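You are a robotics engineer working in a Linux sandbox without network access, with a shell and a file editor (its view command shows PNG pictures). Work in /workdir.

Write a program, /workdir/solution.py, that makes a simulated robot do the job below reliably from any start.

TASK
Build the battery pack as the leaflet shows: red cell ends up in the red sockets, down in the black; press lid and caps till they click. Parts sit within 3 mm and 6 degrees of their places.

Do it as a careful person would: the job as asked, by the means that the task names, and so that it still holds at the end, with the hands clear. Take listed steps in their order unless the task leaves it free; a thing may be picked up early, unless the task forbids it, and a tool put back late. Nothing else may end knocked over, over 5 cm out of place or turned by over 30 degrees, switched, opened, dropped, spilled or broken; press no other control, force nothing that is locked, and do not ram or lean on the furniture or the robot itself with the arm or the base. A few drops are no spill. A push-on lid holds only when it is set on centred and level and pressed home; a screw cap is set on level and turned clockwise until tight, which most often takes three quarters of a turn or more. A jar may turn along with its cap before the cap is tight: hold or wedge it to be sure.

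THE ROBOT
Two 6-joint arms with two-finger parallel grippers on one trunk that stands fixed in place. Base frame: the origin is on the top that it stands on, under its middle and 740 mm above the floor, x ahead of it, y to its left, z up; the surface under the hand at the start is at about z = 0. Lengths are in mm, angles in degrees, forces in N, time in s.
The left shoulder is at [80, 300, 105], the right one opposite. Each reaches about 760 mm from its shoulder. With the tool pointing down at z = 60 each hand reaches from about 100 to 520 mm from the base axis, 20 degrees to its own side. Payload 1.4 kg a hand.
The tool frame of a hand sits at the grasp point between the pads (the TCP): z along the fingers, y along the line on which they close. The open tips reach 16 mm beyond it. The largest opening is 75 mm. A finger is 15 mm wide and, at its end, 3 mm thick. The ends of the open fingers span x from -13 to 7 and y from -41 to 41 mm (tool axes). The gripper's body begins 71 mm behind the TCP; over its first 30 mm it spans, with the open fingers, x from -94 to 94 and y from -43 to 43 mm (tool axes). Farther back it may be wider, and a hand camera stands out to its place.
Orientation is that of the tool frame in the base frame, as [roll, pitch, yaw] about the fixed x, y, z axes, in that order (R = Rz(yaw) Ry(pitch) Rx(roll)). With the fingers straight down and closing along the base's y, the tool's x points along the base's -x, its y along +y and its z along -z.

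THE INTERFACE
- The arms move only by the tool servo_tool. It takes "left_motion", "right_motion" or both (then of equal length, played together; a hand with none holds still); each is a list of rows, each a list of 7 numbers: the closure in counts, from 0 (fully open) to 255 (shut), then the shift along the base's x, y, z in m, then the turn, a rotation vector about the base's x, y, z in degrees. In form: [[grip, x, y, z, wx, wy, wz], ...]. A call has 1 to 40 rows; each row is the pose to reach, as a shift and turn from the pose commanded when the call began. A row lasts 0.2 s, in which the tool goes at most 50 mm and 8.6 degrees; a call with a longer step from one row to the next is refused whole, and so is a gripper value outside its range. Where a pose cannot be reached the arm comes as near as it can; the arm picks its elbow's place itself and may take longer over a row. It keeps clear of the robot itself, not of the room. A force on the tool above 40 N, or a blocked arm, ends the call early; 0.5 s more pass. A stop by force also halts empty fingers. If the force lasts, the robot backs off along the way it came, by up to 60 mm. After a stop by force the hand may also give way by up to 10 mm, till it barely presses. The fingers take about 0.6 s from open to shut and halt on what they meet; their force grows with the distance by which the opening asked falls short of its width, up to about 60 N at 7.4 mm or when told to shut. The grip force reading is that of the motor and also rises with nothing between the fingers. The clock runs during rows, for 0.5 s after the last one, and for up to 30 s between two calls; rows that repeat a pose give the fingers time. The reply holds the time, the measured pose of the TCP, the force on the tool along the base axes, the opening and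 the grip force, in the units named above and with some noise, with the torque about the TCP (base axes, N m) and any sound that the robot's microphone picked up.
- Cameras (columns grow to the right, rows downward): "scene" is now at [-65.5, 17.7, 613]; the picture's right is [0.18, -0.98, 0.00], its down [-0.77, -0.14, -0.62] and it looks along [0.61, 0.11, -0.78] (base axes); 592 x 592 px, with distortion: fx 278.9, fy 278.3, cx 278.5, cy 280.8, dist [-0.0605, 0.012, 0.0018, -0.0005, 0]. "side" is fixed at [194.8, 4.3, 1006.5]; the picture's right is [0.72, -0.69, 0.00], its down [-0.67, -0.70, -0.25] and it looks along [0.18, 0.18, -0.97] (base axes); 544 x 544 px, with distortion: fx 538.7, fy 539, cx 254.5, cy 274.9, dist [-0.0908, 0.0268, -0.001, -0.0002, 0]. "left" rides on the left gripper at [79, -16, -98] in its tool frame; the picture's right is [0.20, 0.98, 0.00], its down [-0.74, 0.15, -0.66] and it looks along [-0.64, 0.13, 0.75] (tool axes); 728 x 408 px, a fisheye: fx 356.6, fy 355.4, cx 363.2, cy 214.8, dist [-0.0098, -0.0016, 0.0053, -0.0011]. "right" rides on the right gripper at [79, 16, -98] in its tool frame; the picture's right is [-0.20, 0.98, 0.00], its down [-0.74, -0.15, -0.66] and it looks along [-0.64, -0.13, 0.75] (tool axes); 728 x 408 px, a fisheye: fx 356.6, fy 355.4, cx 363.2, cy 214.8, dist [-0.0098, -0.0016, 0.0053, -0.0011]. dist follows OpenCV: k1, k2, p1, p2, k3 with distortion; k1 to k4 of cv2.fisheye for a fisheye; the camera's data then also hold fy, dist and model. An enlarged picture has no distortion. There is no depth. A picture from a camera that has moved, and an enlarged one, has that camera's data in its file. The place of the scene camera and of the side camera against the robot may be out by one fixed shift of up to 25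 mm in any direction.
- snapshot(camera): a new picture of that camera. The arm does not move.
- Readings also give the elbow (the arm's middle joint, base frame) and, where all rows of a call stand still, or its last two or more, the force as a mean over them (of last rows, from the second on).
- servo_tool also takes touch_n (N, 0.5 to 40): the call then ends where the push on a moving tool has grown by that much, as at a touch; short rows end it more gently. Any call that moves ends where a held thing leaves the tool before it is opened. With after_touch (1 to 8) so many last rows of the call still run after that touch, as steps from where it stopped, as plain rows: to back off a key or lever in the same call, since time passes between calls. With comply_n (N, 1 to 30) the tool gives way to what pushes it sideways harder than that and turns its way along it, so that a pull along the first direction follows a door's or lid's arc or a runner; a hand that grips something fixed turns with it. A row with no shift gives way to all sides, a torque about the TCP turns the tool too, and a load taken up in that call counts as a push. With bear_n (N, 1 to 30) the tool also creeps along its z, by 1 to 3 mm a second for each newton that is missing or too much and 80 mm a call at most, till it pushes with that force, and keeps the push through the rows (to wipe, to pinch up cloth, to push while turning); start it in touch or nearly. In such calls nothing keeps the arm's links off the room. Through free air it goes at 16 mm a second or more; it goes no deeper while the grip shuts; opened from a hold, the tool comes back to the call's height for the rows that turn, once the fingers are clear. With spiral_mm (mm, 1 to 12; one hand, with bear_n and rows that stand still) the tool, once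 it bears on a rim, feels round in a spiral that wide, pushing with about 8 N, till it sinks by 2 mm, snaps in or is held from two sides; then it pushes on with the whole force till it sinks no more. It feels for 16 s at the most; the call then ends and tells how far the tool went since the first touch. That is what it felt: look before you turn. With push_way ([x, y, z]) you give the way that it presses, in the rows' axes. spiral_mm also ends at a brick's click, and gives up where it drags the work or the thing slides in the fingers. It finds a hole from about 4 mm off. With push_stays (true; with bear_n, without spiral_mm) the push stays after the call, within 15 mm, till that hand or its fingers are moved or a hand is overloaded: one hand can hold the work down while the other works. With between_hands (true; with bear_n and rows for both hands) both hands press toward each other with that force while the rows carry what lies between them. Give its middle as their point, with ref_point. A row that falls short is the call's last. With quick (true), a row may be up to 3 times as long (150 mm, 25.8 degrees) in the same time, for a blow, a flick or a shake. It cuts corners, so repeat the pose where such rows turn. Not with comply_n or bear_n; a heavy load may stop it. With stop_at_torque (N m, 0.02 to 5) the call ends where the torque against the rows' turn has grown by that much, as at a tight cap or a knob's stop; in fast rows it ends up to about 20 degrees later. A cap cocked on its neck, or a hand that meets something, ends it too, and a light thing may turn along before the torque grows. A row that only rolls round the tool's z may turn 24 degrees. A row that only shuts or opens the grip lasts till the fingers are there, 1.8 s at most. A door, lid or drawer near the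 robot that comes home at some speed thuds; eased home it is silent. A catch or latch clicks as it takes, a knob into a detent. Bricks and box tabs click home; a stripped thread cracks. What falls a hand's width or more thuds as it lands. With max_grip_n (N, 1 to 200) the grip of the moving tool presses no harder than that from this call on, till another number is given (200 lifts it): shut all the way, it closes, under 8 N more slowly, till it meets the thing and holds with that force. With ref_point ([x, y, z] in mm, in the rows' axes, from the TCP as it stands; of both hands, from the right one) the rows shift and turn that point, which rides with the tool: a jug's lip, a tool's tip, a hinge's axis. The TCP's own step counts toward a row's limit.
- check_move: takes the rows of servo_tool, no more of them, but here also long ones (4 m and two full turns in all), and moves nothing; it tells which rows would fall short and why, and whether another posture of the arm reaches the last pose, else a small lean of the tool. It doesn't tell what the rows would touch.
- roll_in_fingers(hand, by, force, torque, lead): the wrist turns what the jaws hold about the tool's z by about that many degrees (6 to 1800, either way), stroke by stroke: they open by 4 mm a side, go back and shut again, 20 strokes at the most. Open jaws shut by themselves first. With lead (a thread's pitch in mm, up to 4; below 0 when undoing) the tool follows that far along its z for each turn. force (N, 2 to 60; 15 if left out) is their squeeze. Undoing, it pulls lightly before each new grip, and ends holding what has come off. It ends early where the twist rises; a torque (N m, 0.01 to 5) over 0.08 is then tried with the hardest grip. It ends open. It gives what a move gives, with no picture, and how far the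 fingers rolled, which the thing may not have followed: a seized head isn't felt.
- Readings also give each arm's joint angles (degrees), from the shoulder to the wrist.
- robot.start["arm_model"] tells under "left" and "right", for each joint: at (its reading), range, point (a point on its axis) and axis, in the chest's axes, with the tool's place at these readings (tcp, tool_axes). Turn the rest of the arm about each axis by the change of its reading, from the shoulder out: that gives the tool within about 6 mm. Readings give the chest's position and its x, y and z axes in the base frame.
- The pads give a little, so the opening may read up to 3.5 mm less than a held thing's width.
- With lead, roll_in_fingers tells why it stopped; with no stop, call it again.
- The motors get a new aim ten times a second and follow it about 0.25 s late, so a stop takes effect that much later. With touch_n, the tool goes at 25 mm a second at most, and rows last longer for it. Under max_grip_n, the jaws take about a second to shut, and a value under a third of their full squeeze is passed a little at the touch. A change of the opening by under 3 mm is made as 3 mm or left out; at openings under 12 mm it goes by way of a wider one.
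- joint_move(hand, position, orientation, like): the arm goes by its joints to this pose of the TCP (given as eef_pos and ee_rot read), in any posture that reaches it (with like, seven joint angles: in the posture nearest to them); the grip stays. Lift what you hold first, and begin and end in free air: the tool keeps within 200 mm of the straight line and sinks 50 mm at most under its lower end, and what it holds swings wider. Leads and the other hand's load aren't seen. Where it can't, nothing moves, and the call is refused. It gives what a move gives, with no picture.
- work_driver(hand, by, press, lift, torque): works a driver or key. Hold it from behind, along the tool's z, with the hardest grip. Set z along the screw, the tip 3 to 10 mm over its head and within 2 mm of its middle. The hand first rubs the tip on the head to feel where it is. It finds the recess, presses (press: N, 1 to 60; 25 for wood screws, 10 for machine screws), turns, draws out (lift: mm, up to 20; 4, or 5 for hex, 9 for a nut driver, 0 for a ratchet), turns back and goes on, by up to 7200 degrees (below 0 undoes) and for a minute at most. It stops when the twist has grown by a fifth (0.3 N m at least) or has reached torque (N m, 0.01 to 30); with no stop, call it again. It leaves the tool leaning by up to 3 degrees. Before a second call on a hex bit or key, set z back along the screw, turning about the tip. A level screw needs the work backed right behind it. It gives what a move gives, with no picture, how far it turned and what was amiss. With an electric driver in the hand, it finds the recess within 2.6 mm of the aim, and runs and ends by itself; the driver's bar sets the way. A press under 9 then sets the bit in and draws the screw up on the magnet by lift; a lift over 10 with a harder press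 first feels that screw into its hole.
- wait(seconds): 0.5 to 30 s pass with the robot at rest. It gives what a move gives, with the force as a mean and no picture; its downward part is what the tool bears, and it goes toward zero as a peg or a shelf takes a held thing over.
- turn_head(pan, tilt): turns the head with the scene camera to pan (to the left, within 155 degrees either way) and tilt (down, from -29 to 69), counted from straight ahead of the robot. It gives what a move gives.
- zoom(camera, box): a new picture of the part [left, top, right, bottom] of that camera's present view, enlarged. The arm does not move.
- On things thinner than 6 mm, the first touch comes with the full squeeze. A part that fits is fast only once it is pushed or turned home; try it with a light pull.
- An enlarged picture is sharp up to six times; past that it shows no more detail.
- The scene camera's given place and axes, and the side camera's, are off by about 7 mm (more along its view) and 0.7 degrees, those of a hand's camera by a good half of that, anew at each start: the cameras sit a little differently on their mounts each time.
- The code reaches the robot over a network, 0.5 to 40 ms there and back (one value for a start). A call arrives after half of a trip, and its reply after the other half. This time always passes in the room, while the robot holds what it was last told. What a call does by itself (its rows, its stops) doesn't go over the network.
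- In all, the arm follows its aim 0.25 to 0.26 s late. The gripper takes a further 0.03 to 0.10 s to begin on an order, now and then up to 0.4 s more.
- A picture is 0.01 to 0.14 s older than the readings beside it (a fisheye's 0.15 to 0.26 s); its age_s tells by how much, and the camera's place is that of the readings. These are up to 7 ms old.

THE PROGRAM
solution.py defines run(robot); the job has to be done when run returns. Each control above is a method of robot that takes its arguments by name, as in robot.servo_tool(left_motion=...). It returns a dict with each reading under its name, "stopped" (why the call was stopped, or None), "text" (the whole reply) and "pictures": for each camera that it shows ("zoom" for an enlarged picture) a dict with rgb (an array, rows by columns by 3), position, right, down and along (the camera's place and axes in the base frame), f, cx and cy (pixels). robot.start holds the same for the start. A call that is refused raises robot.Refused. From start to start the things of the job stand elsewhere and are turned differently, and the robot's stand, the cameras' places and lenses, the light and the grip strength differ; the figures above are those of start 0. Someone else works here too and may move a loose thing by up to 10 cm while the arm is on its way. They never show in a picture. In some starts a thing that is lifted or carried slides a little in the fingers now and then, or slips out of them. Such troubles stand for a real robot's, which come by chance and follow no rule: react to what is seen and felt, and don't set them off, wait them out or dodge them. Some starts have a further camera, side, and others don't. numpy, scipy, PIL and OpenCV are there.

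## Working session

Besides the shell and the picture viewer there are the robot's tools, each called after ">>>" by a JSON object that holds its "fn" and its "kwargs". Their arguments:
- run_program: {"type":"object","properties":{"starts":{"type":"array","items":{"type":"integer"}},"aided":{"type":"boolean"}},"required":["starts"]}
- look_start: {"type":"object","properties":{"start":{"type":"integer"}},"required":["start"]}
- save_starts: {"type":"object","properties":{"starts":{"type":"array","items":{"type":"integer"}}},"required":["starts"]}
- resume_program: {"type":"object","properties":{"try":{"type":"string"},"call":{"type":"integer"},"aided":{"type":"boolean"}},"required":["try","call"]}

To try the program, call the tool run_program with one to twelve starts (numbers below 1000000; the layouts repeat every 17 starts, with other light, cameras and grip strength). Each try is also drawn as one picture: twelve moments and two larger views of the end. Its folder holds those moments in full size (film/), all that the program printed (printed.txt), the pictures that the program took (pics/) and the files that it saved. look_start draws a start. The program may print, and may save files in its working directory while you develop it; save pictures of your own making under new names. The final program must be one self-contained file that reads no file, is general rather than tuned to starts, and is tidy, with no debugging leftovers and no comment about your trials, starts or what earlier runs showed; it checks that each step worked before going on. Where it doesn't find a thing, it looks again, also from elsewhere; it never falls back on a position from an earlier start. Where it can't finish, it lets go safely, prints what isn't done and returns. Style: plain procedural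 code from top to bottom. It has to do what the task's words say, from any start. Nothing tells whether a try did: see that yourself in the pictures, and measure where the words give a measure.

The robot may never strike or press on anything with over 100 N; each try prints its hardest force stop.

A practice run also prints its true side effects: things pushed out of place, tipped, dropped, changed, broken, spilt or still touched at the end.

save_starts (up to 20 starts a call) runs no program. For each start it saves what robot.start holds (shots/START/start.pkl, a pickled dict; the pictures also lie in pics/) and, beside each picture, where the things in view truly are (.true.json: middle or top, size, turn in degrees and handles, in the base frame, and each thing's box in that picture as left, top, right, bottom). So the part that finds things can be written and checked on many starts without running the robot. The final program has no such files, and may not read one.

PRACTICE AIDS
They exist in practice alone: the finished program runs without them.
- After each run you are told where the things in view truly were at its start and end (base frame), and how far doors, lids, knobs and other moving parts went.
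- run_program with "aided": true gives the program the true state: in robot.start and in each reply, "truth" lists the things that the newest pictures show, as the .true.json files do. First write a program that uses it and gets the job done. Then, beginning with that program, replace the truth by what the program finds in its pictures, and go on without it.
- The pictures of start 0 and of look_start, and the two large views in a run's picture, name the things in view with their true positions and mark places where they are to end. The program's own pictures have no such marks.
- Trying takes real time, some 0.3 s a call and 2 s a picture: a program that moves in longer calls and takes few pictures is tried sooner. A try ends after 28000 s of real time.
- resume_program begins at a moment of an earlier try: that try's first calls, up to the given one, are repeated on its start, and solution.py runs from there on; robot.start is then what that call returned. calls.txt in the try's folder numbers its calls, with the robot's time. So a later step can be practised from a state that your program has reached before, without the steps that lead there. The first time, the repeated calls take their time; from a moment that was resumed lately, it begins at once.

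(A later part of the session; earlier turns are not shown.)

View /tmp/a.png

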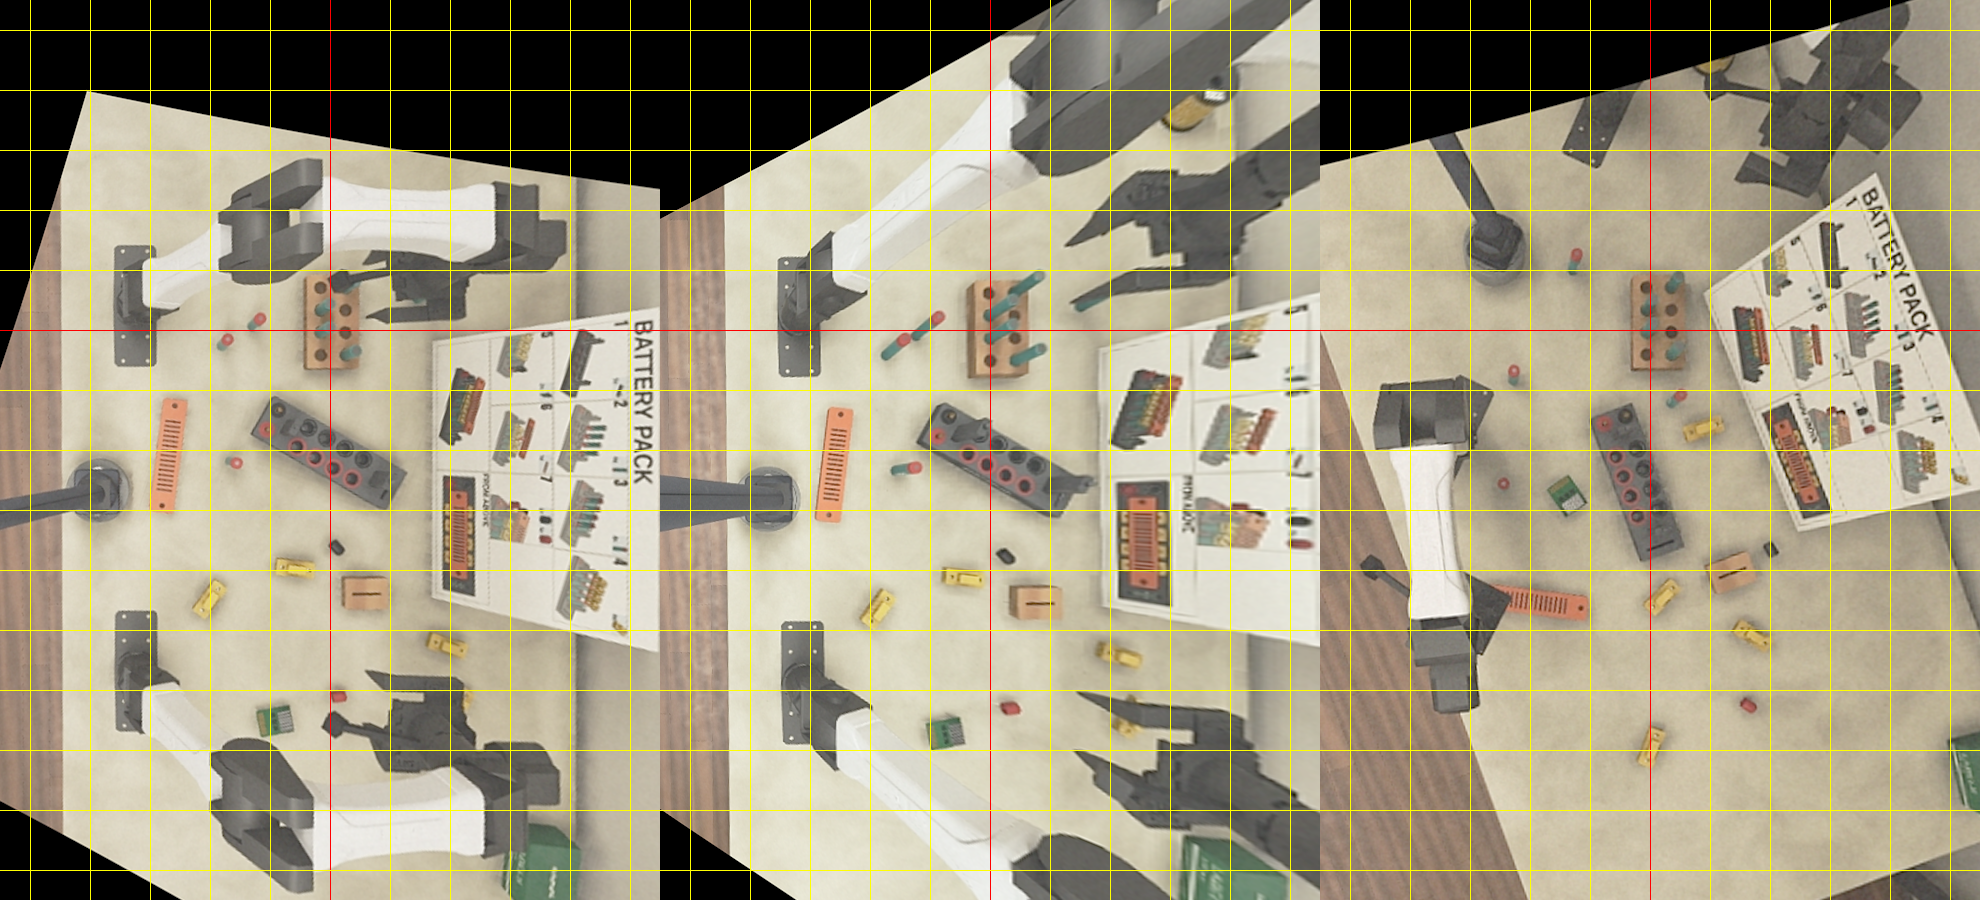

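```bash
cd /workdir; ls; ls dev runs shots; wc -l dev/*.py; cat dev/p0_base.py dev/p1_kin.py
```

```text
__pycache__
dev
pics
runs
shots
solution.py
start0
truthlib.py
dev:
__pycache__
dl.py
p0_base.py
p1_kin.py
p2_shapes.py
p3_fit.py
t1.py
t2.py
t3.py
t4.py
t5.py
t6.py
t7.py

runs:
002_start0
003_start0
004_start1
005_start1
006_start18
007_start12
008_start1

shots:
0
1
10
11
12
13
14
15
16
2
3
4
5
6
7
8
9
   87 dev/dl.py
  127 dev/p0_base.py
   75 dev/p1_kin.py
  124 dev/p2_shapes.py
  245 dev/p3_fit.py
   12 dev/t1.py
   14 dev/t2.py
   14 dev/t3.py
   21 dev/t4.py
   21 dev/t5.py
   26 dev/t6.py
   46 dev/t7.py
  812 total
import numpy as np
import cv2
from scipy.spatial import ConvexHull
from scipy.spatial.transform import Rotation

EX, EY, EZ = np.eye(3)


# ---------------------------------------------------------------- poses (4 x 4, mm)

def unit(v):
    v = np.asarray(v, float)
    return v / np.maximum(np.linalg.norm(v, axis=-1, keepdims=True), 1e-12)


def pose(R=None, p=(0, 0, 0)):
    T = np.eye(4)
    if R is not None:
        T[:3, :3] = R
    T[:3, 3] = p
    return T


def shift(x, y, z):
    return pose(None, (x, y, z))


def turn(axis, degrees):
    return pose(Rotation.from_rotvec(unit(axis) * np.radians(degrees)).as_matrix())


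def flat(x, y, yaw, z=0.0):
    return shift(x, y, z) @ turn(EZ, yaw)


def inv(T):
    return np.linalg.inv(T)


def apply(T, points):
    return np.asarray(points, float) @ T[:3, :3].T + T[:3, 3]


def rotvec(R):
    return Rotation.from_matrix(R[..., :3, :3]).as_rotvec(degrees=True)


def twist(v):
    """Pose from a shift (mm) and a rotation vector (degrees)."""
    return pose(Rotation.from_rotvec(v[3:], degrees=True).as_matrix(), v[:3])


def untwist(T):
    return np.r_[T[:3, 3], rotvec(T)]


def gap(A, B):
    """Distance and angle between two poses."""
    return np.linalg.norm(A[:3, 3] - B[:3, 3]), np.linalg.norm(rotvec(A[:3, :3] @ B[:3, :3].T))


def yaw_of(T):
    return np.degrees(np.arctan2(T[1, 0], T[0, 0]))


def angle(a, b):
    return np.degrees(np.arccos(np.clip(np.sum(unit(a) * unit(b), axis=-1), -1, 1)))


def wrap(a, period=360.0):
    return (a + period / 2) % period - period / 2


def blend(A, B, t):
    R = Rotation.from_rotvec(t * rotvec(B[:3, :3] @ A[:3, :3].T), degrees=True).as_matrix() @ A[:3, :3]
    return pose(R, A[:3, 3] + t * (B[:3, 3] - A[:3, 3]))


# ---------------------------------------------------------------- cameras

def camera_pose(pic):
    U, _, Vt = np.linalg.svd(np.c_[pic["right"], pic["down"], pic["along"]])
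    return pose(U @ Vt, pic["position"])


def project(pic, P):
    """Pixels of points that are given in the camera's frame."""
    x, y, z = P[..., 0], P[..., 1], P[..., 2]
    k = pic.get("dist")
    if pic.get("model") == "fisheye":
        r = np.maximum(np.hypot(x, y), 1e-9)
        t = np.minimum(np.arctan2(r, z), 1.6)
        t2 = t * t
        s = t * (1 + t2 * (k[0] + t2 * (k[1] + t2 * (k[2] + t2 * k[3])))) / r
        u, v = x * s, y * s
    else:
        z = np.maximum(z, 1e-3)
        u, v = np.clip(x / z, -50, 50), np.clip(y / z, -50, 50)
        if k is not None:
            r2 = np.minimum(u * u + v * v, 4.0)
            s = 1 + r2 * (k[0] + r2 * (k[1] + r2 * k[4]))
            u, v = (u * s + 2 * k[2] * u * v + k[3] * (r2 + 2 * u * u),
                    v * s + k[2] * (r2 + 2 * v * v) + 2 * k[3] * u * v)
    return np.stack([pic["f"] * u + pic["cx"], pic.get("fy", pic["f"]) * v + pic["cy"]], -1)


def rays(pic, pixels):
    """Unit directions, in the camera's frame, of the given pixels."""
    pixels = np.asarray(pixels, float).reshape(-1, 1, 2)
    K = np.array([[pic["f"], 0, pic["cx"]], [0, pic.get("fy", pic["f"]), pic["cy"]], [0, 0, 1]])
    if pic.get("model") == "fisheye":
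        uv = (pixels[:, 0] - K[:2, 2]) / K[[0, 1], [0, 1]]
        d = np.maximum(np.linalg.norm(uv, axis=1), 1e-9)
        t, k = d.copy(), pic["dist"]
        for _ in range(6):
            t2 = t * t
            t = d / (1 + t2 * (k[0] + t2 * (k[1] + t2 * (k[2] + t2 * k[3]))))
        return np.c_[uv * (np.sin(t) / d)[:, None], np.cos(t)]
    uv = cv2.undistortPoints(pixels, K, np.asarray(pic.get("dist", np.zeros(5)), float))[:, 0]
    return unit(np.c_[uv, np.ones(len(uv))])


def on_level(pic, C, pixels, z):
    """Where pixels of a camera at pose C meet the level z."""
    d = rays(pic, pixels) @ C[:3, :3].T
    return C[:3, 3] + d * ((z - C[2, 3]) / np.minimum(d[:, 2], -1e-3))[:, None]


# ---------------------------------------------------------------- the arms' kinematics
# Joints as used here: swing, shoulder, elbow, wrist pitch, wrist yaw, roll; alike for both arms.

HANDS = ("left", "right")
FOOT = {"left": np.array([60.0, 300.0, 105.0]), "right": np.array([60.0, -300.0, 105.0])}
SIGN = {"left": -1.0, "right": 1.0}
SHOULDER_OUT, UPPER_ARM, FOREARM, FOREARM_UP, WRIST = 20.0, 264.0, 245.0, 60.0, 73.95
TCP_AT = np.array([44.0, 0.0, 166.3])
LIMITS = {"left": np.array([[-173, -88, 2, -88, -88, -118], [148, 118, 175, 88, 88, 118]], float),
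          "right": np.array([[-148, -88, 2, -88, -88, -118], [173, 118, 175, 88, 88, 118]], float)}


def joints_of(hand, reading):
    q, s = reading[hand + "_joint angles"], SIGN[hand]
    return np.array([s * q[0], q[1], q[3], q[4], s * (q[5] - 90), s * q[6]])


def pose_of(hand, reading):
    return pose(Rotation.from_euler("xyz", reading[hand + "_ee_rot"], degrees=True).as_matrix(),
                reading[hand + "_eef_pos"])


def spin(axis, degrees):
    a = np.radians(degrees)
    R = np.zeros(np.shape(a) + (3, 3))
    i, j = (axis + 1) % 3, (axis + 2) % 3
    R[..., axis, axis] = 1
    R[..., i, i] = R[..., j, j] = np.cos(a)
    R[..., j, i] = np.sin(a)
    R[..., i, j] = -R[..., j, i]
    return R


def links(hand, q):
    """Frames of upper arm, forearm, wrist and tool, for one or many postures."""
    q = np.asarray(q, float)
    F = np.zeros(q.shape[:-1] + (4, 4, 4))
    F[..., 3, 3] = 1
    R = spin(2, q[..., 0])
    p = FOOT[hand] + R[..., 0] * SHOULDER_OUT
    for i, step in enumerate(([0, 0, UPPER_ARM], [-FOREARM_UP, 0, FOREARM], [0, 0, WRIST])):
        R = R @ spin(1, q[..., i + 1])
        F[..., i, :3, :3], F[..., i, :3, 3] = R, p
        p = p + R @ np.array(step, float)
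    R = R @ spin(0, q[..., 4]) @ spin(2, q[..., 5])
    F[..., 3, :3, :3], F[..., 3, :3, 3] = R, p + R @ TCP_AT
    return F


def forward(hand, q):
    return links(hand, q)[..., 3, :, :]


def backward(hand, T):
    """Postures for one or many tool poses, and the degrees left to the nearest limit (below 0: out of reach)."""
    R = T[..., :3, :3]
    w = T[..., :3, 3] - R @ TCP_AT - FOOT[hand]
    swing = np.degrees(np.arctan2(w[..., 1], w[..., 0]))
    M = spin(2, -swing) @ R
    yaw = np.degrees(np.arcsin(np.clip(-M[..., 1, 2], -1, 1)))
    roll = np.degrees(np.arctan2(M[..., 1, 0], M[..., 1, 1]))
    pitch = np.arctan2(M[..., 0, 2], M[..., 2, 2])
    x = np.hypot(w[..., 0], w[..., 1]) - SHOULDER_OUT - WRIST * np.sin(pitch)
    z = w[..., 2] - WRIST * np.cos(pitch)
    fore = np.hypot(FOREARM, FOREARM_UP)
    c = (x * x + z * z - UPPER_ARM ** 2 - fore ** 2) / (2 * UPPER_ARM * fore)
    bend = np.arccos(np.clip(c, -1, 1))
    shoulder = np.degrees(np.arctan2(x, z) - np.arctan2(fore * np.sin(bend), UPPER_ARM + fore * np.cos(bend)))
    elbow = np.degrees(bend + np.arctan2(FOREARM_UP, FOREARM))
    q = np.stack([swing, shoulder, elbow, wrap(np.degrees(pitch) - shoulder - elbow), yaw, roll], -1)
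    room = np.minimum(q - LIMITS[hand][0], LIMITS[hand][1] - q).min(-1)
    room = np.minimum(room, np.where(c > 1, -10 - 100 * (c - 1), (np.degrees(bend) - 12) / 2))
    return q, np.minimum(room, (np.hypot(w[..., 0], w[..., 1]) - 30) / 4)
```

```bash
cd /workdir; cat dev/p2_shapes.py dev/p3_fit.py
```

```text
# ---------------------------------------------------------------- shapes: lists of painted convex solids

PAINTS = ("table", "grey", "black", "red", "teal", "yellow", "orange", "green", "silver", "gold", "wood",
          "grip", "white", "any")
PAINT = {name: i for i, name in enumerate(PAINTS)}


def solid(paint, points, mark=False):
    """A convex solid with its faces and with points along its edges. A mark is a print or a hole, for the eye only."""
    points = np.asarray(points, float)
    hull = ConvexHull(points)
    faces = hull.equations
    edges = []
    for i, corners in enumerate(hull.simplices):
        for k, j in enumerate(hull.neighbors[i]):
            a, b = points[np.delete(corners, k)]
            length = np.linalg.norm(b - a)
            if j > i and faces[i, :3] @ faces[j, :3] < 0.9995 and length > 0.4:
                n = max(1, int(length / 1.2))
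                edges += [np.r_[a + (b - a) * (m + 0.5) / n, (b - a) / length, faces[i, :3], faces[j, :3]]
                          for m in range(n)]
    middle = (points.min(0) + points.max(0)) / 2
    return dict(paint=PAINT[paint], mark=mark, points=points[hull.vertices], edges=np.array(edges),
                faces=faces[np.unique(faces.round(4), axis=0, return_index=True)[1]],
                middle=middle, radius=np.linalg.norm(points - middle, axis=1).max())


def circle(x, y, r, n=24):
    a = np.arange(n) * 2 * np.pi / n
    return np.c_[np.cos(a), np.sin(a)] * r * (1 + np.pi ** 2 / 3 / n ** 2) + [x, y]


def oblong(x, y, length, width, r=0.0):
    a = np.radians([0, 45, 90])
    arc = np.c_[length / 2 - r + r * np.cos(a), width / 2 - r + r * np.sin(a)]
    return np.unique(np.vstack([arc * [i, j] for i in (1, -1) for j in (1, -1)]), axis=0) + [x, y]


def at_height(outline, z):
    return np.c_[outline, np.full(len(outline), float(z))]


def prism(paint, outline, low, high, frame=np.eye(4), mark=False):
    return solid(paint, apply(frame, np.vstack([at_height(outline, low), at_height(outline, high)])), mark)


def mark(paint, outline, z, frame=np.eye(4)):
    s = prism(paint, outline, z - 0.01, z + 0.01, frame, True)
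    s["edges"] = s["edges"][(apply(inv(frame), s["edges"][:, :3])[:, 2] - z) * np.sign(z) > 0]
    return s


def lathe(paint, profile, x=0.0, y=0.0):
    return solid(paint, np.vstack([at_height(circle(x, y, r), z) for r, z in profile]))


def shape(solids):
    points = np.vstack([s["points"] for s in solids])
    middle = (points.min(0) + points.max(0)) / 2
    edges = np.vstack([np.c_[s["edges"], np.full(len(s["edges"]), float(s["mark"]))] for s in solids])
    return dict(solids=solids, edges=edges, middle=middle, points=points,
                radius=np.linalg.norm(points - middle, axis=1).max())


DECK, POST_TOP, PEG_X, SLOT_X, TERMINAL_X, ROW_Y = 25.0, 85.6, 82.0, 108.0, -107.0, 18.0
COLUMNS = (-51.0, -17.0, 17.0, 51.0)
RACK_HOLES = [(x, y) for x in (-54.0, -18.0, 18.0, 54.0) for y in (-20.0, 20.0)]


def holder_shape():
    s = [prism("grey", oblong(0, 0, 247.8, 71.8, 3), 3, DECK), mark("black", oblong(SLOT_X, 0, 5, 47.5), DECK + 0.02)]
    for x in COLUMNS:
        s += [mark("red", circle(x, -ROW_Y, 14.5), DECK + 0.02), mark("black", circle(x, -ROW_Y, 10.75), DECK + 0.05),
              mark("black", circle(x, ROW_Y, 14.5), DECK + 0.02)]
    for side, paint in ((-1, "red"), (1, "black")):
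        s += [mark(paint, circle(TERMINAL_X, side * ROW_Y, 12.5), DECK + 0.02),
              prism("any", circle(TERMINAL_X, side * ROW_Y, 4, 12), DECK, DECK + 9.6),
              prism("grey", oblong(side * PEG_X, 0, 12, 26, 2), DECK, POST_TOP),
              prism("grey", circle(side * PEG_X, 0, 4, 12), POST_TOP, 93.9)]
    return shape(s)


def cell_shape():
    """Origin in the middle, z toward the red end."""
    return shape([lathe("teal", [(8.2, -32.5), (9, -31.7), (9, 23.5)]), lathe("red", [(9, 23.5), (9, 31.7), (8.2, 32.5)]),
                  mark("silver", circle(0, 0, 3.6), 32.52), mark("silver", circle(0, 0, 6.5), -32.52)])


def bridge_shape():
    screws = [prism("any", circle(0, y, 3, 8), 12, 13.5, mark=True) for y in (-22, 22)]
    return shape([prism("yellow", oblong(0, 0, 26, 62, 3), 0, 12), prism("yellow", oblong(0, 0, 14, 30, 2), 12, 23)] + screws)


def board_shape():
    """Origin in the middle of the contact edge, z toward the heat sink, x across its thickness."""
    face = pose(np.c_[EY, EZ, EX])
    outline = np.array([[-20, 0], [20, 0], [22, 2], [22, 56], [-22, 56], [-22, 2]], float)
    s = [prism("green", outline, -1.2, 1.2, face), prism("any", oblong(0, 45, 31.6, 22), -7, 7, face)]
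    for side in (-1, 1):
        s += [mark("gold", oblong(0, 6.5, 35.2, 9), side * 1.23, face),
              mark("silver", oblong(0, 45.5, 31.6, 20), side * 7.02, face)]
        s += [prism("black", oblong(y, 27, 8, 7), side * 1.2, side * 2.4, face, True) for y in (-11, 0, 11)]
    return shape(s)


def lid_shape():
    s = [prism("orange", oblong(0, 0, 186, 40, 5), 0, 10)]
    s += [mark("black", oblong(x, 0, 3.2, 26), 10.02) for x in range(-56, 57, 8)]
    s += [mark("black", circle(x, 0, 4.4), z) for x in (-PEG_X, PEG_X) for z in (-0.02, 10.02)]
    return shape(s)


def cap_shape(paint):
    """Origin in the middle, z toward the closed end."""
    return shape([lathe(paint, [(9, -11), (9, 8), (7, 11)]), mark("black", circle(0, 0, 5), -11.02)])


SHAPES = dict(
    holder=holder_shape(), cell=cell_shape(), bridge=bridge_shape(), board=board_shape(), lid=lid_shape(),
    red_cap=cap_shape("red"), black_cap=cap_shape("black"),
    stand=shape([prism("wood", oblong(0, 0, 50, 70, 3), 0, 20), mark("black", oblong(0, 0, 3.6, 46.4), 20.02)]),
    rack=shape([prism("wood", oblong(0, 0, 152, 80, 3), 0, 25)] + [mark("any", circle(x, y, 10.5), 25.02) for x, y in RACK_HOLES]))


# ---------------------------------------------------------------- fitting shapes to pictures
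# A scene is a list of (shape, pose in the world). Colours are brightness and two tints, as logarithms
# and relative to the bench top.

COLOURS = np.array([
    [0.0, 0.0, 0.0, 0.25, 0.04, 0.07],
    [-0.9, -0.10, -0.28, 0.30, 0.06, 0.09],
    [-1.3, -0.08, -0.22, 0.35, 0.08, 0.10],
    [-0.6, 0.90, 0.25, 0.35, 0.25, 0.18],
    [-0.7, -0.70, -0.55, 0.40, 0.25, 0.15],
    [-0.2, 0.22, 0.95, 0.35, 0.10, 0.30],
    [-0.3, 0.70, 0.45, 0.35, 0.15, 0.18],
    [-0.6, -0.55, -0.25, 0.40, 0.22, 0.15],
    [0.1, -0.07, -0.22, 0.50, 0.05, 0.08],
    [0.1, 0.10, 0.50, 0.45, 0.12, 0.25],
    [-0.25, 0.32, 0.28, 0.35, 0.10, 0.12],
    [-1.2, -0.05, -0.18, 0.35, 0.06, 0.10],
    [0.25, -0.03, -0.15, 0.25, 0.04, 0.07],
    [-0.6, 0.0, 0.0, 0.8, 0.3, 0.4]])
TINTS = np.array([[1 / 3, 1, 0.5], [1 / 3, -1, 0.5], [1 / 3, 0, -1]], np.float32)


def tints(rgb):
    return np.log(np.asarray(rgb, np.float32) + 6) @ TINTS


def likeness(colours, paint):
    """How well colours go with the given paints, from 0 to 1."""
    c = COLOURS[paint]
    return np.exp(-0.25 * np.sum(((colours - c[..., :3]) / c[..., 3:]) ** 2, -1))


def sample(image, pixels):
    p = pixels.reshape(pixels.shape[0], -1, 2).astype(np.float32)
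    out = cv2.remap(image, p[..., 0], p[..., 1], cv2.INTER_LINEAR, borderMode=cv2.BORDER_REPLICATE)
    return out.reshape(pixels.shape[:-1] + image.shape[2:])


def in_picture(pic, pixels, border=4):
    h, w = pic["rgb"].shape[:2]
    ok = np.all((pixels > border) & (pixels < [w - 1 - border, h - 1 - border]), -1)
    if pic.get("model") == "fisheye":
        ok &= np.hypot(pixels[..., 0] - w / 2, pixels[..., 1] - h / 2) < 0.5 * w - border
    return ok


def cast(scene, origin, directions):
    """For each ray: distance, paint and number of the body that it meets (the bench top is -1), and the face's normal."""
    down = directions[:, 2] < -1e-3
    depth = np.where(down, -origin[2] / np.where(down, directions[:, 2], -1), 1e5)
    paint = np.where(down, PAINT["table"], PAINT["any"])
    body = np.full(len(depth), -1)
    normal = np.tile(EZ, (len(depth), 1))
    for number, (form, T) in enumerate(scene):
        o, all_d = (origin - T[:3, 3]) @ T[:3, :3], directions @ T[:3, :3]
        c = form["middle"] - o
        near = np.flatnonzero(c @ c - np.maximum(all_d @ c, 0) ** 2 < form["radius"] ** 2)
        if not len(near):
            continue
        d = all_d[near]
        for s in form["solids"]:
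            c = s["middle"] - o
            k = np.flatnonzero(c @ c - np.maximum(d @ c, 0) ** 2 < s["radius"] ** 2)
            if not len(k):
                continue
            slope = d[k] @ s["faces"][:, :3].T
            t = -(s["faces"][:, :3] @ o + s["faces"][:, 3]) / np.where(np.abs(slope) < 1e-9, 1e-9, slope)
            enter = np.where(slope < 0, t, -np.inf)
            face = enter.argmax(1)
            first, k = enter.max(1), near[k]
            hit = (first <= np.where(slope >= 0, t, np.inf).min(1)) & (first > 0) & (first < depth[k])
            k = k[hit]
            depth[k], paint[k], body[k] = first[hit], s["paint"], number
            normal[k] = s["faces"][face[hit], :3] @ T[:3, :3].T
    return depth, paint, body, normal


def develop(pic, C, scene, white=None):
    """Adds to a picture its colours relative to the bench top."""
    pic["fine"] = cv2.GaussianBlur(pic["rgb"].astype(np.float32), (0, 0), 0.7)
    colours = tints(pic["fine"])
    if white is None:
        h, w = colours.shape[:2]
        px = np.mgrid[8:w:14, 8:h:14].reshape(2, -1).T
        px = px[in_picture(pic, px)]
        d = rays(pic, px) @ C[:3, :3].T
        depth, paint = cast(scene, C[:3, 3], d)[:2]
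        reach = np.linalg.norm((C[:3, 3] + d * depth[:, None])[:, :2] - [330, 0], axis=1)
        c = colours[px[:, 1], px[:, 0]]
        weight = np.where((paint == PAINT["table"]) & (reach < 600), 1.0, 0.02)
        weight *= np.exp(-0.5 * np.sum(((c - BENCH[:3]) / BENCH[3:]) ** 2, 1)) + 1e-9
        close = np.exp(-0.5 * np.sum(((c[:, None] - c[::3]) / [0.12, 0.025, 0.035]) ** 2, -1)) * weight[:, None]
        best = close[:, close.sum(0).argmax()]
        white = best @ c / best.sum()
    pic["white"], pic["colours"] = white, colours - white.astype(np.float32)
    return pic


BENCH = np.array([4.9, 0.08, 0.28, 0.6, 0.10, 0.12])


def visible_edges(pic, C, scene, movers, most=500):
    """Points on the movers' edges that the camera should see, with the paint on either side."""
    eye, view, found = C[:3, 3], inv(C), []
    for number in movers:
        form, T = scene[number]
        e = form["edges"]
        to_eye = apply(inv(T), eye) - e[:, :3]
        a, b = np.sum(e[:, 6:9] * to_eye, 1) > 0, np.sum(e[:, 9:12] * to_eye, 1) > 0
        e = e[(a != b) | (a & b & (np.sum(e[:, 6:9] * e[:, 9:12], 1) < 0.6))]
        found.append(np.c_[apply(T, e[:, :3]), e[:, 3:6] @ T[:3, :3].T, np.full(len(e), number)])
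    e = np.vstack(found)
    P = apply(view, e[:, :3])
    px = project(pic, P)
    along = (project(pic, apply(view, e[:, :3] + 0.1 * e[:, 3:6])) - px) * 10
    scale = pic["f"] / np.linalg.norm(P, axis=1)
    keep = np.flatnonzero(in_picture(pic, px) & (P[:, 2] > 5) & (np.linalg.norm(along, axis=1) > 0.25 * scale))
    keep = keep[np.unique(np.floor(px[keep] / 3) @ [1, 4096], return_index=True)[1]]
    keep = keep[np.random.default_rng(0).permutation(len(keep))[:2 * most]]
    if not len(keep):
        return None
    e, px, n = e[keep], px[keep], unit(along[keep]) @ [[0, 1], [-1, 0]]
    d = rays(pic, np.vstack([px - 1.5 * n, px + 1.5 * n, px])) @ C[:3, :3].T
    depth, paint, body, normal = (v.reshape((3, -1) + v.shape[1:]) for v in cast(scene, eye, d))
    distance = np.linalg.norm(e[:, :3] - eye, axis=1)
    flip = depth[0] > depth[1]
    own = body[:2] == e[:, 6]
    hidden = np.any(~np.isin(body[:2], movers) & (depth[:2] < distance - 6), 0)
    shade = (paint[0] == paint[1]) & (np.sum(normal[0] * normal[1], 1) < 0.6)
    ok = (depth[2] > distance - 0.8) & own.any(0) & ~hidden & ((paint[0] != paint[1]) | shade)
    flip = np.where(own[0] == own[1], flip, own[1])
    edges = dict(P=e[:, :3], px=px, n=np.where(flip[:, None], -n, n), inside=np.where(flip, paint[1], paint[0]),
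                 outside=np.where(flip, paint[0], paint[1]), body=e[:, 6].astype(int))
    ok = np.flatnonzero(ok)[:most]
    return {k: v[ok] for k, v in edges.items()} if len(ok) >= 8 else None


def pixel_slopes(pic, C, F, P):
    """How pixels move with a small twist, about frame F, of what they show."""
    local, M = apply(inv(F), P), inv(C) @ F
    px = project(pic, apply(M, local))
    return np.stack([(project(pic, apply(M @ twist(v), local)) - px) / 0.02 for v in 0.02 * np.eye(6)], -1)


def contrast(edges):
    """Weights for the colour step at each edge, and its expected size."""
    a, b = COLOURS[edges["inside"]], COLOURS[edges["outside"]]
    step = a[:, :3] - b[:, :3]
    weight = step / [0.25, 0.12, 0.14] ** np.array(2.0)
    size = np.sqrt(np.sum(weight * step, 1))
    return weight / np.maximum(size, 1e-6)[:, None], size


def rough_search(pic, edges, J, cov, rounds=4, draws=300):
    """The likeliest twist within a broad prior, by drawing many and narrowing down."""
    rng = np.random.default_rng(1)
    weight, size = contrast(edges)
    k = np.flatnonzero((size > 1.2) & (edges["inside"] != PAINT["any"]) & (edges["outside"] != PAINT["any"]))[:160]
    if len(k) < 6:
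        return np.zeros(6), 0.0
    px, n, J, weight, size = edges["px"][k], edges["n"][k], J[k], weight[k], size[k]
    values, vectors = np.linalg.eigh(cov)
    root = vectors * np.sqrt(np.maximum(values, 0))
    mean, spread, best, top = np.zeros(6), np.eye(6), np.zeros(6), 0.0
    for _ in range(rounds):
        u = rng.multivariate_normal(mean, spread, draws)
        u[0] = best
        moved = np.einsum("nij,dj->dni", J, u @ root.T)
        width = np.clip(0.3 * np.median(np.sqrt(np.sum(moved.var(0), -1))), 2.0, 5.0)
        inner, outer = sample(pic["colours"], px + moved - width * n), sample(pic["colours"], px + moved + width * n)
        fits = np.clip(np.sum((inner - outer) * weight, -1) / (0.6 * size), -0.3, 1)
        fits *= (0.25 + 0.75 * likeness(inner, edges["inside"][k])) * (0.6 + 0.4 * likeness(outer, edges["outside"][k]))
        score = (fits * in_picture(pic, px + moved)).mean(1) - 0.002 * np.sum(u * u, 1)
        order = np.argsort(-score)[:max(12, draws // 20)]
        best, top = u[order[0]], score[order[0]]
        mean = 0.5 * (best + u[order].mean(0))
        spread = 0.8 * (u[order] - mean).T @ (u[order] - mean) / len(order) + 0.1 * spread
    return root @ best, top


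def find_edges(pic, edges, px, reach):
    """For each edge point: how far along its normal the picture shows that edge, and how clearly."""
    steps = np.arange(-reach - 2.5, reach + 2.51, 0.5)
    line = px[:, None] + edges["n"][:, None] * steps[:, None]
    side = edges["n"][:, None] @ [[0, 1], [-1, 0]]
    rgb = (sample(pic["fine"], line - side) + sample(pic["fine"], line) + sample(pic["fine"], line + side)) / 3
    colours = tints(rgb) - pic["white"]
    weight, size = contrast(edges)
    step = colours[:, :-10] - colours[:, 10:]
    step = 0.3 * step + 0.7 * (colours[:, 3:-7] - colours[:, 7:-3]) * 1.5
    unknown = (size < 0.7) | (edges["inside"] == PAINT["any"]) | (edges["outside"] == PAINT["any"])
    strength = np.where(unknown[:, None], np.linalg.norm(step / [0.25, 0.12, 0.14], axis=-1),
                        np.sum(step * weight[:, None], -1))
    clear = np.clip(strength / np.where(unknown, 1.5, np.clip(0.6 * size, 0.8, 4.0))[:, None], 0, None)
    fits = ((0.2 + 0.8 * likeness(colours[:, :-10], edges["inside"][:, None]) ** 0.5)
            * (0.6 + 0.4 * likeness(colours[:, 10:], edges["outside"][:, None]) ** 0.5))
    rows = np.arange(len(px))
    at = np.argmax(np.sqrt(clear) * fits * np.exp(-0.3 * (steps[5:-5] / reach) ** 2), 1)
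    slope = np.einsum("nsk,nk->ns", rgb[:, 3:-5] - rgb[:, 5:-3], unit(rgb[rows, at + 2] - rgb[rows, at + 8]))
    slope = np.c_[slope[:, 0], slope, slope[:, -1]]
    near = np.abs(np.arange(slope.shape[1]) - (at + 2)[:, None]) <= 2
    near[:, [0, -1]] = False
    peak = np.argmax(np.where(near, slope, -1e9), 1)
    a, b, c = slope[rows, peak - 1], slope[rows, peak], slope[rows, peak + 1]
    offset = steps[0] + 0.5 * (peak + 3 + np.clip(0.5 * (c - a) / np.maximum(2 * b - a - c, 1e-3), -1, 1))
    trust = np.clip((clear[rows, at] - 0.2) / 0.5, 0, 1) * np.clip(fits[rows, at] / 0.6, 0, 1)
    trust *= (b >= np.maximum(a, c)) * in_picture(pic, px)
    return offset, trust, unknown


def fit(pic, C, scene, movers, F, cov, search=True):
    """Moves the movers as one until their edges lie on the picture's. The twist is about frame F and has the
    prior covariance cov. Gives the twist, its information matrix and the share of edges that were found."""
    scene, start, v = list(scene), [scene[i][1] for i in movers], np.zeros(6)
    stiffness = np.linalg.inv(cov + 1e-8 * np.eye(6))
    for stage, reaches in enumerate(((), (5, 3.5), (2.5, 2))):
        if stage == 0 and not search:
            continue
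        now = F @ twist(v)
        for i, T in zip(movers, start):
            scene[i] = (scene[i][0], now @ inv(F) @ T)
        edges = visible_edges(pic, C, scene, movers)
        if edges is None:
            return None
        J = pixel_slopes(pic, C, now, edges["P"])
        if stage == 0:
            v = rough_search(pic, edges, J, cov)[0]
            continue
        local, A = apply(inv(now), edges["P"]), np.einsum("ni,nij->nj", edges["n"], J)
        for reach in reaches:
            offset, trust, unknown = find_edges(pic, edges, project(pic, apply(inv(C) @ F @ twist(v), local)), reach)
            dv = np.zeros(6)
            for tolerance in np.array([0.8, 0.5, 0.35, 0.3]) * reach:
                w = trust * np.where(unknown, 0.4, 1.0) / (1 + ((offset - A @ dv) / tolerance) ** 2) ** 2
                w *= 4.0 * min(1.0, 40 / max(w.sum(), 1))
                info = A.T @ (A * w[:, None])
                dv = np.linalg.solve(info + stiffness, A.T @ (w * offset) - stiffness @ v)
            v = v + dv
    left = offset - A @ dv
    found = trust * (np.abs(left) < 1.2)
    count = np.where(unknown, 0.15, 1.0)
    return dict(twist=v, info=info, pull=A.T @ (w * left), share=found @ count / count.sum(), count=count.sum(),
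                edges=edges, left=left, found=found, move=F @ twist(v) @ inv(F))
```

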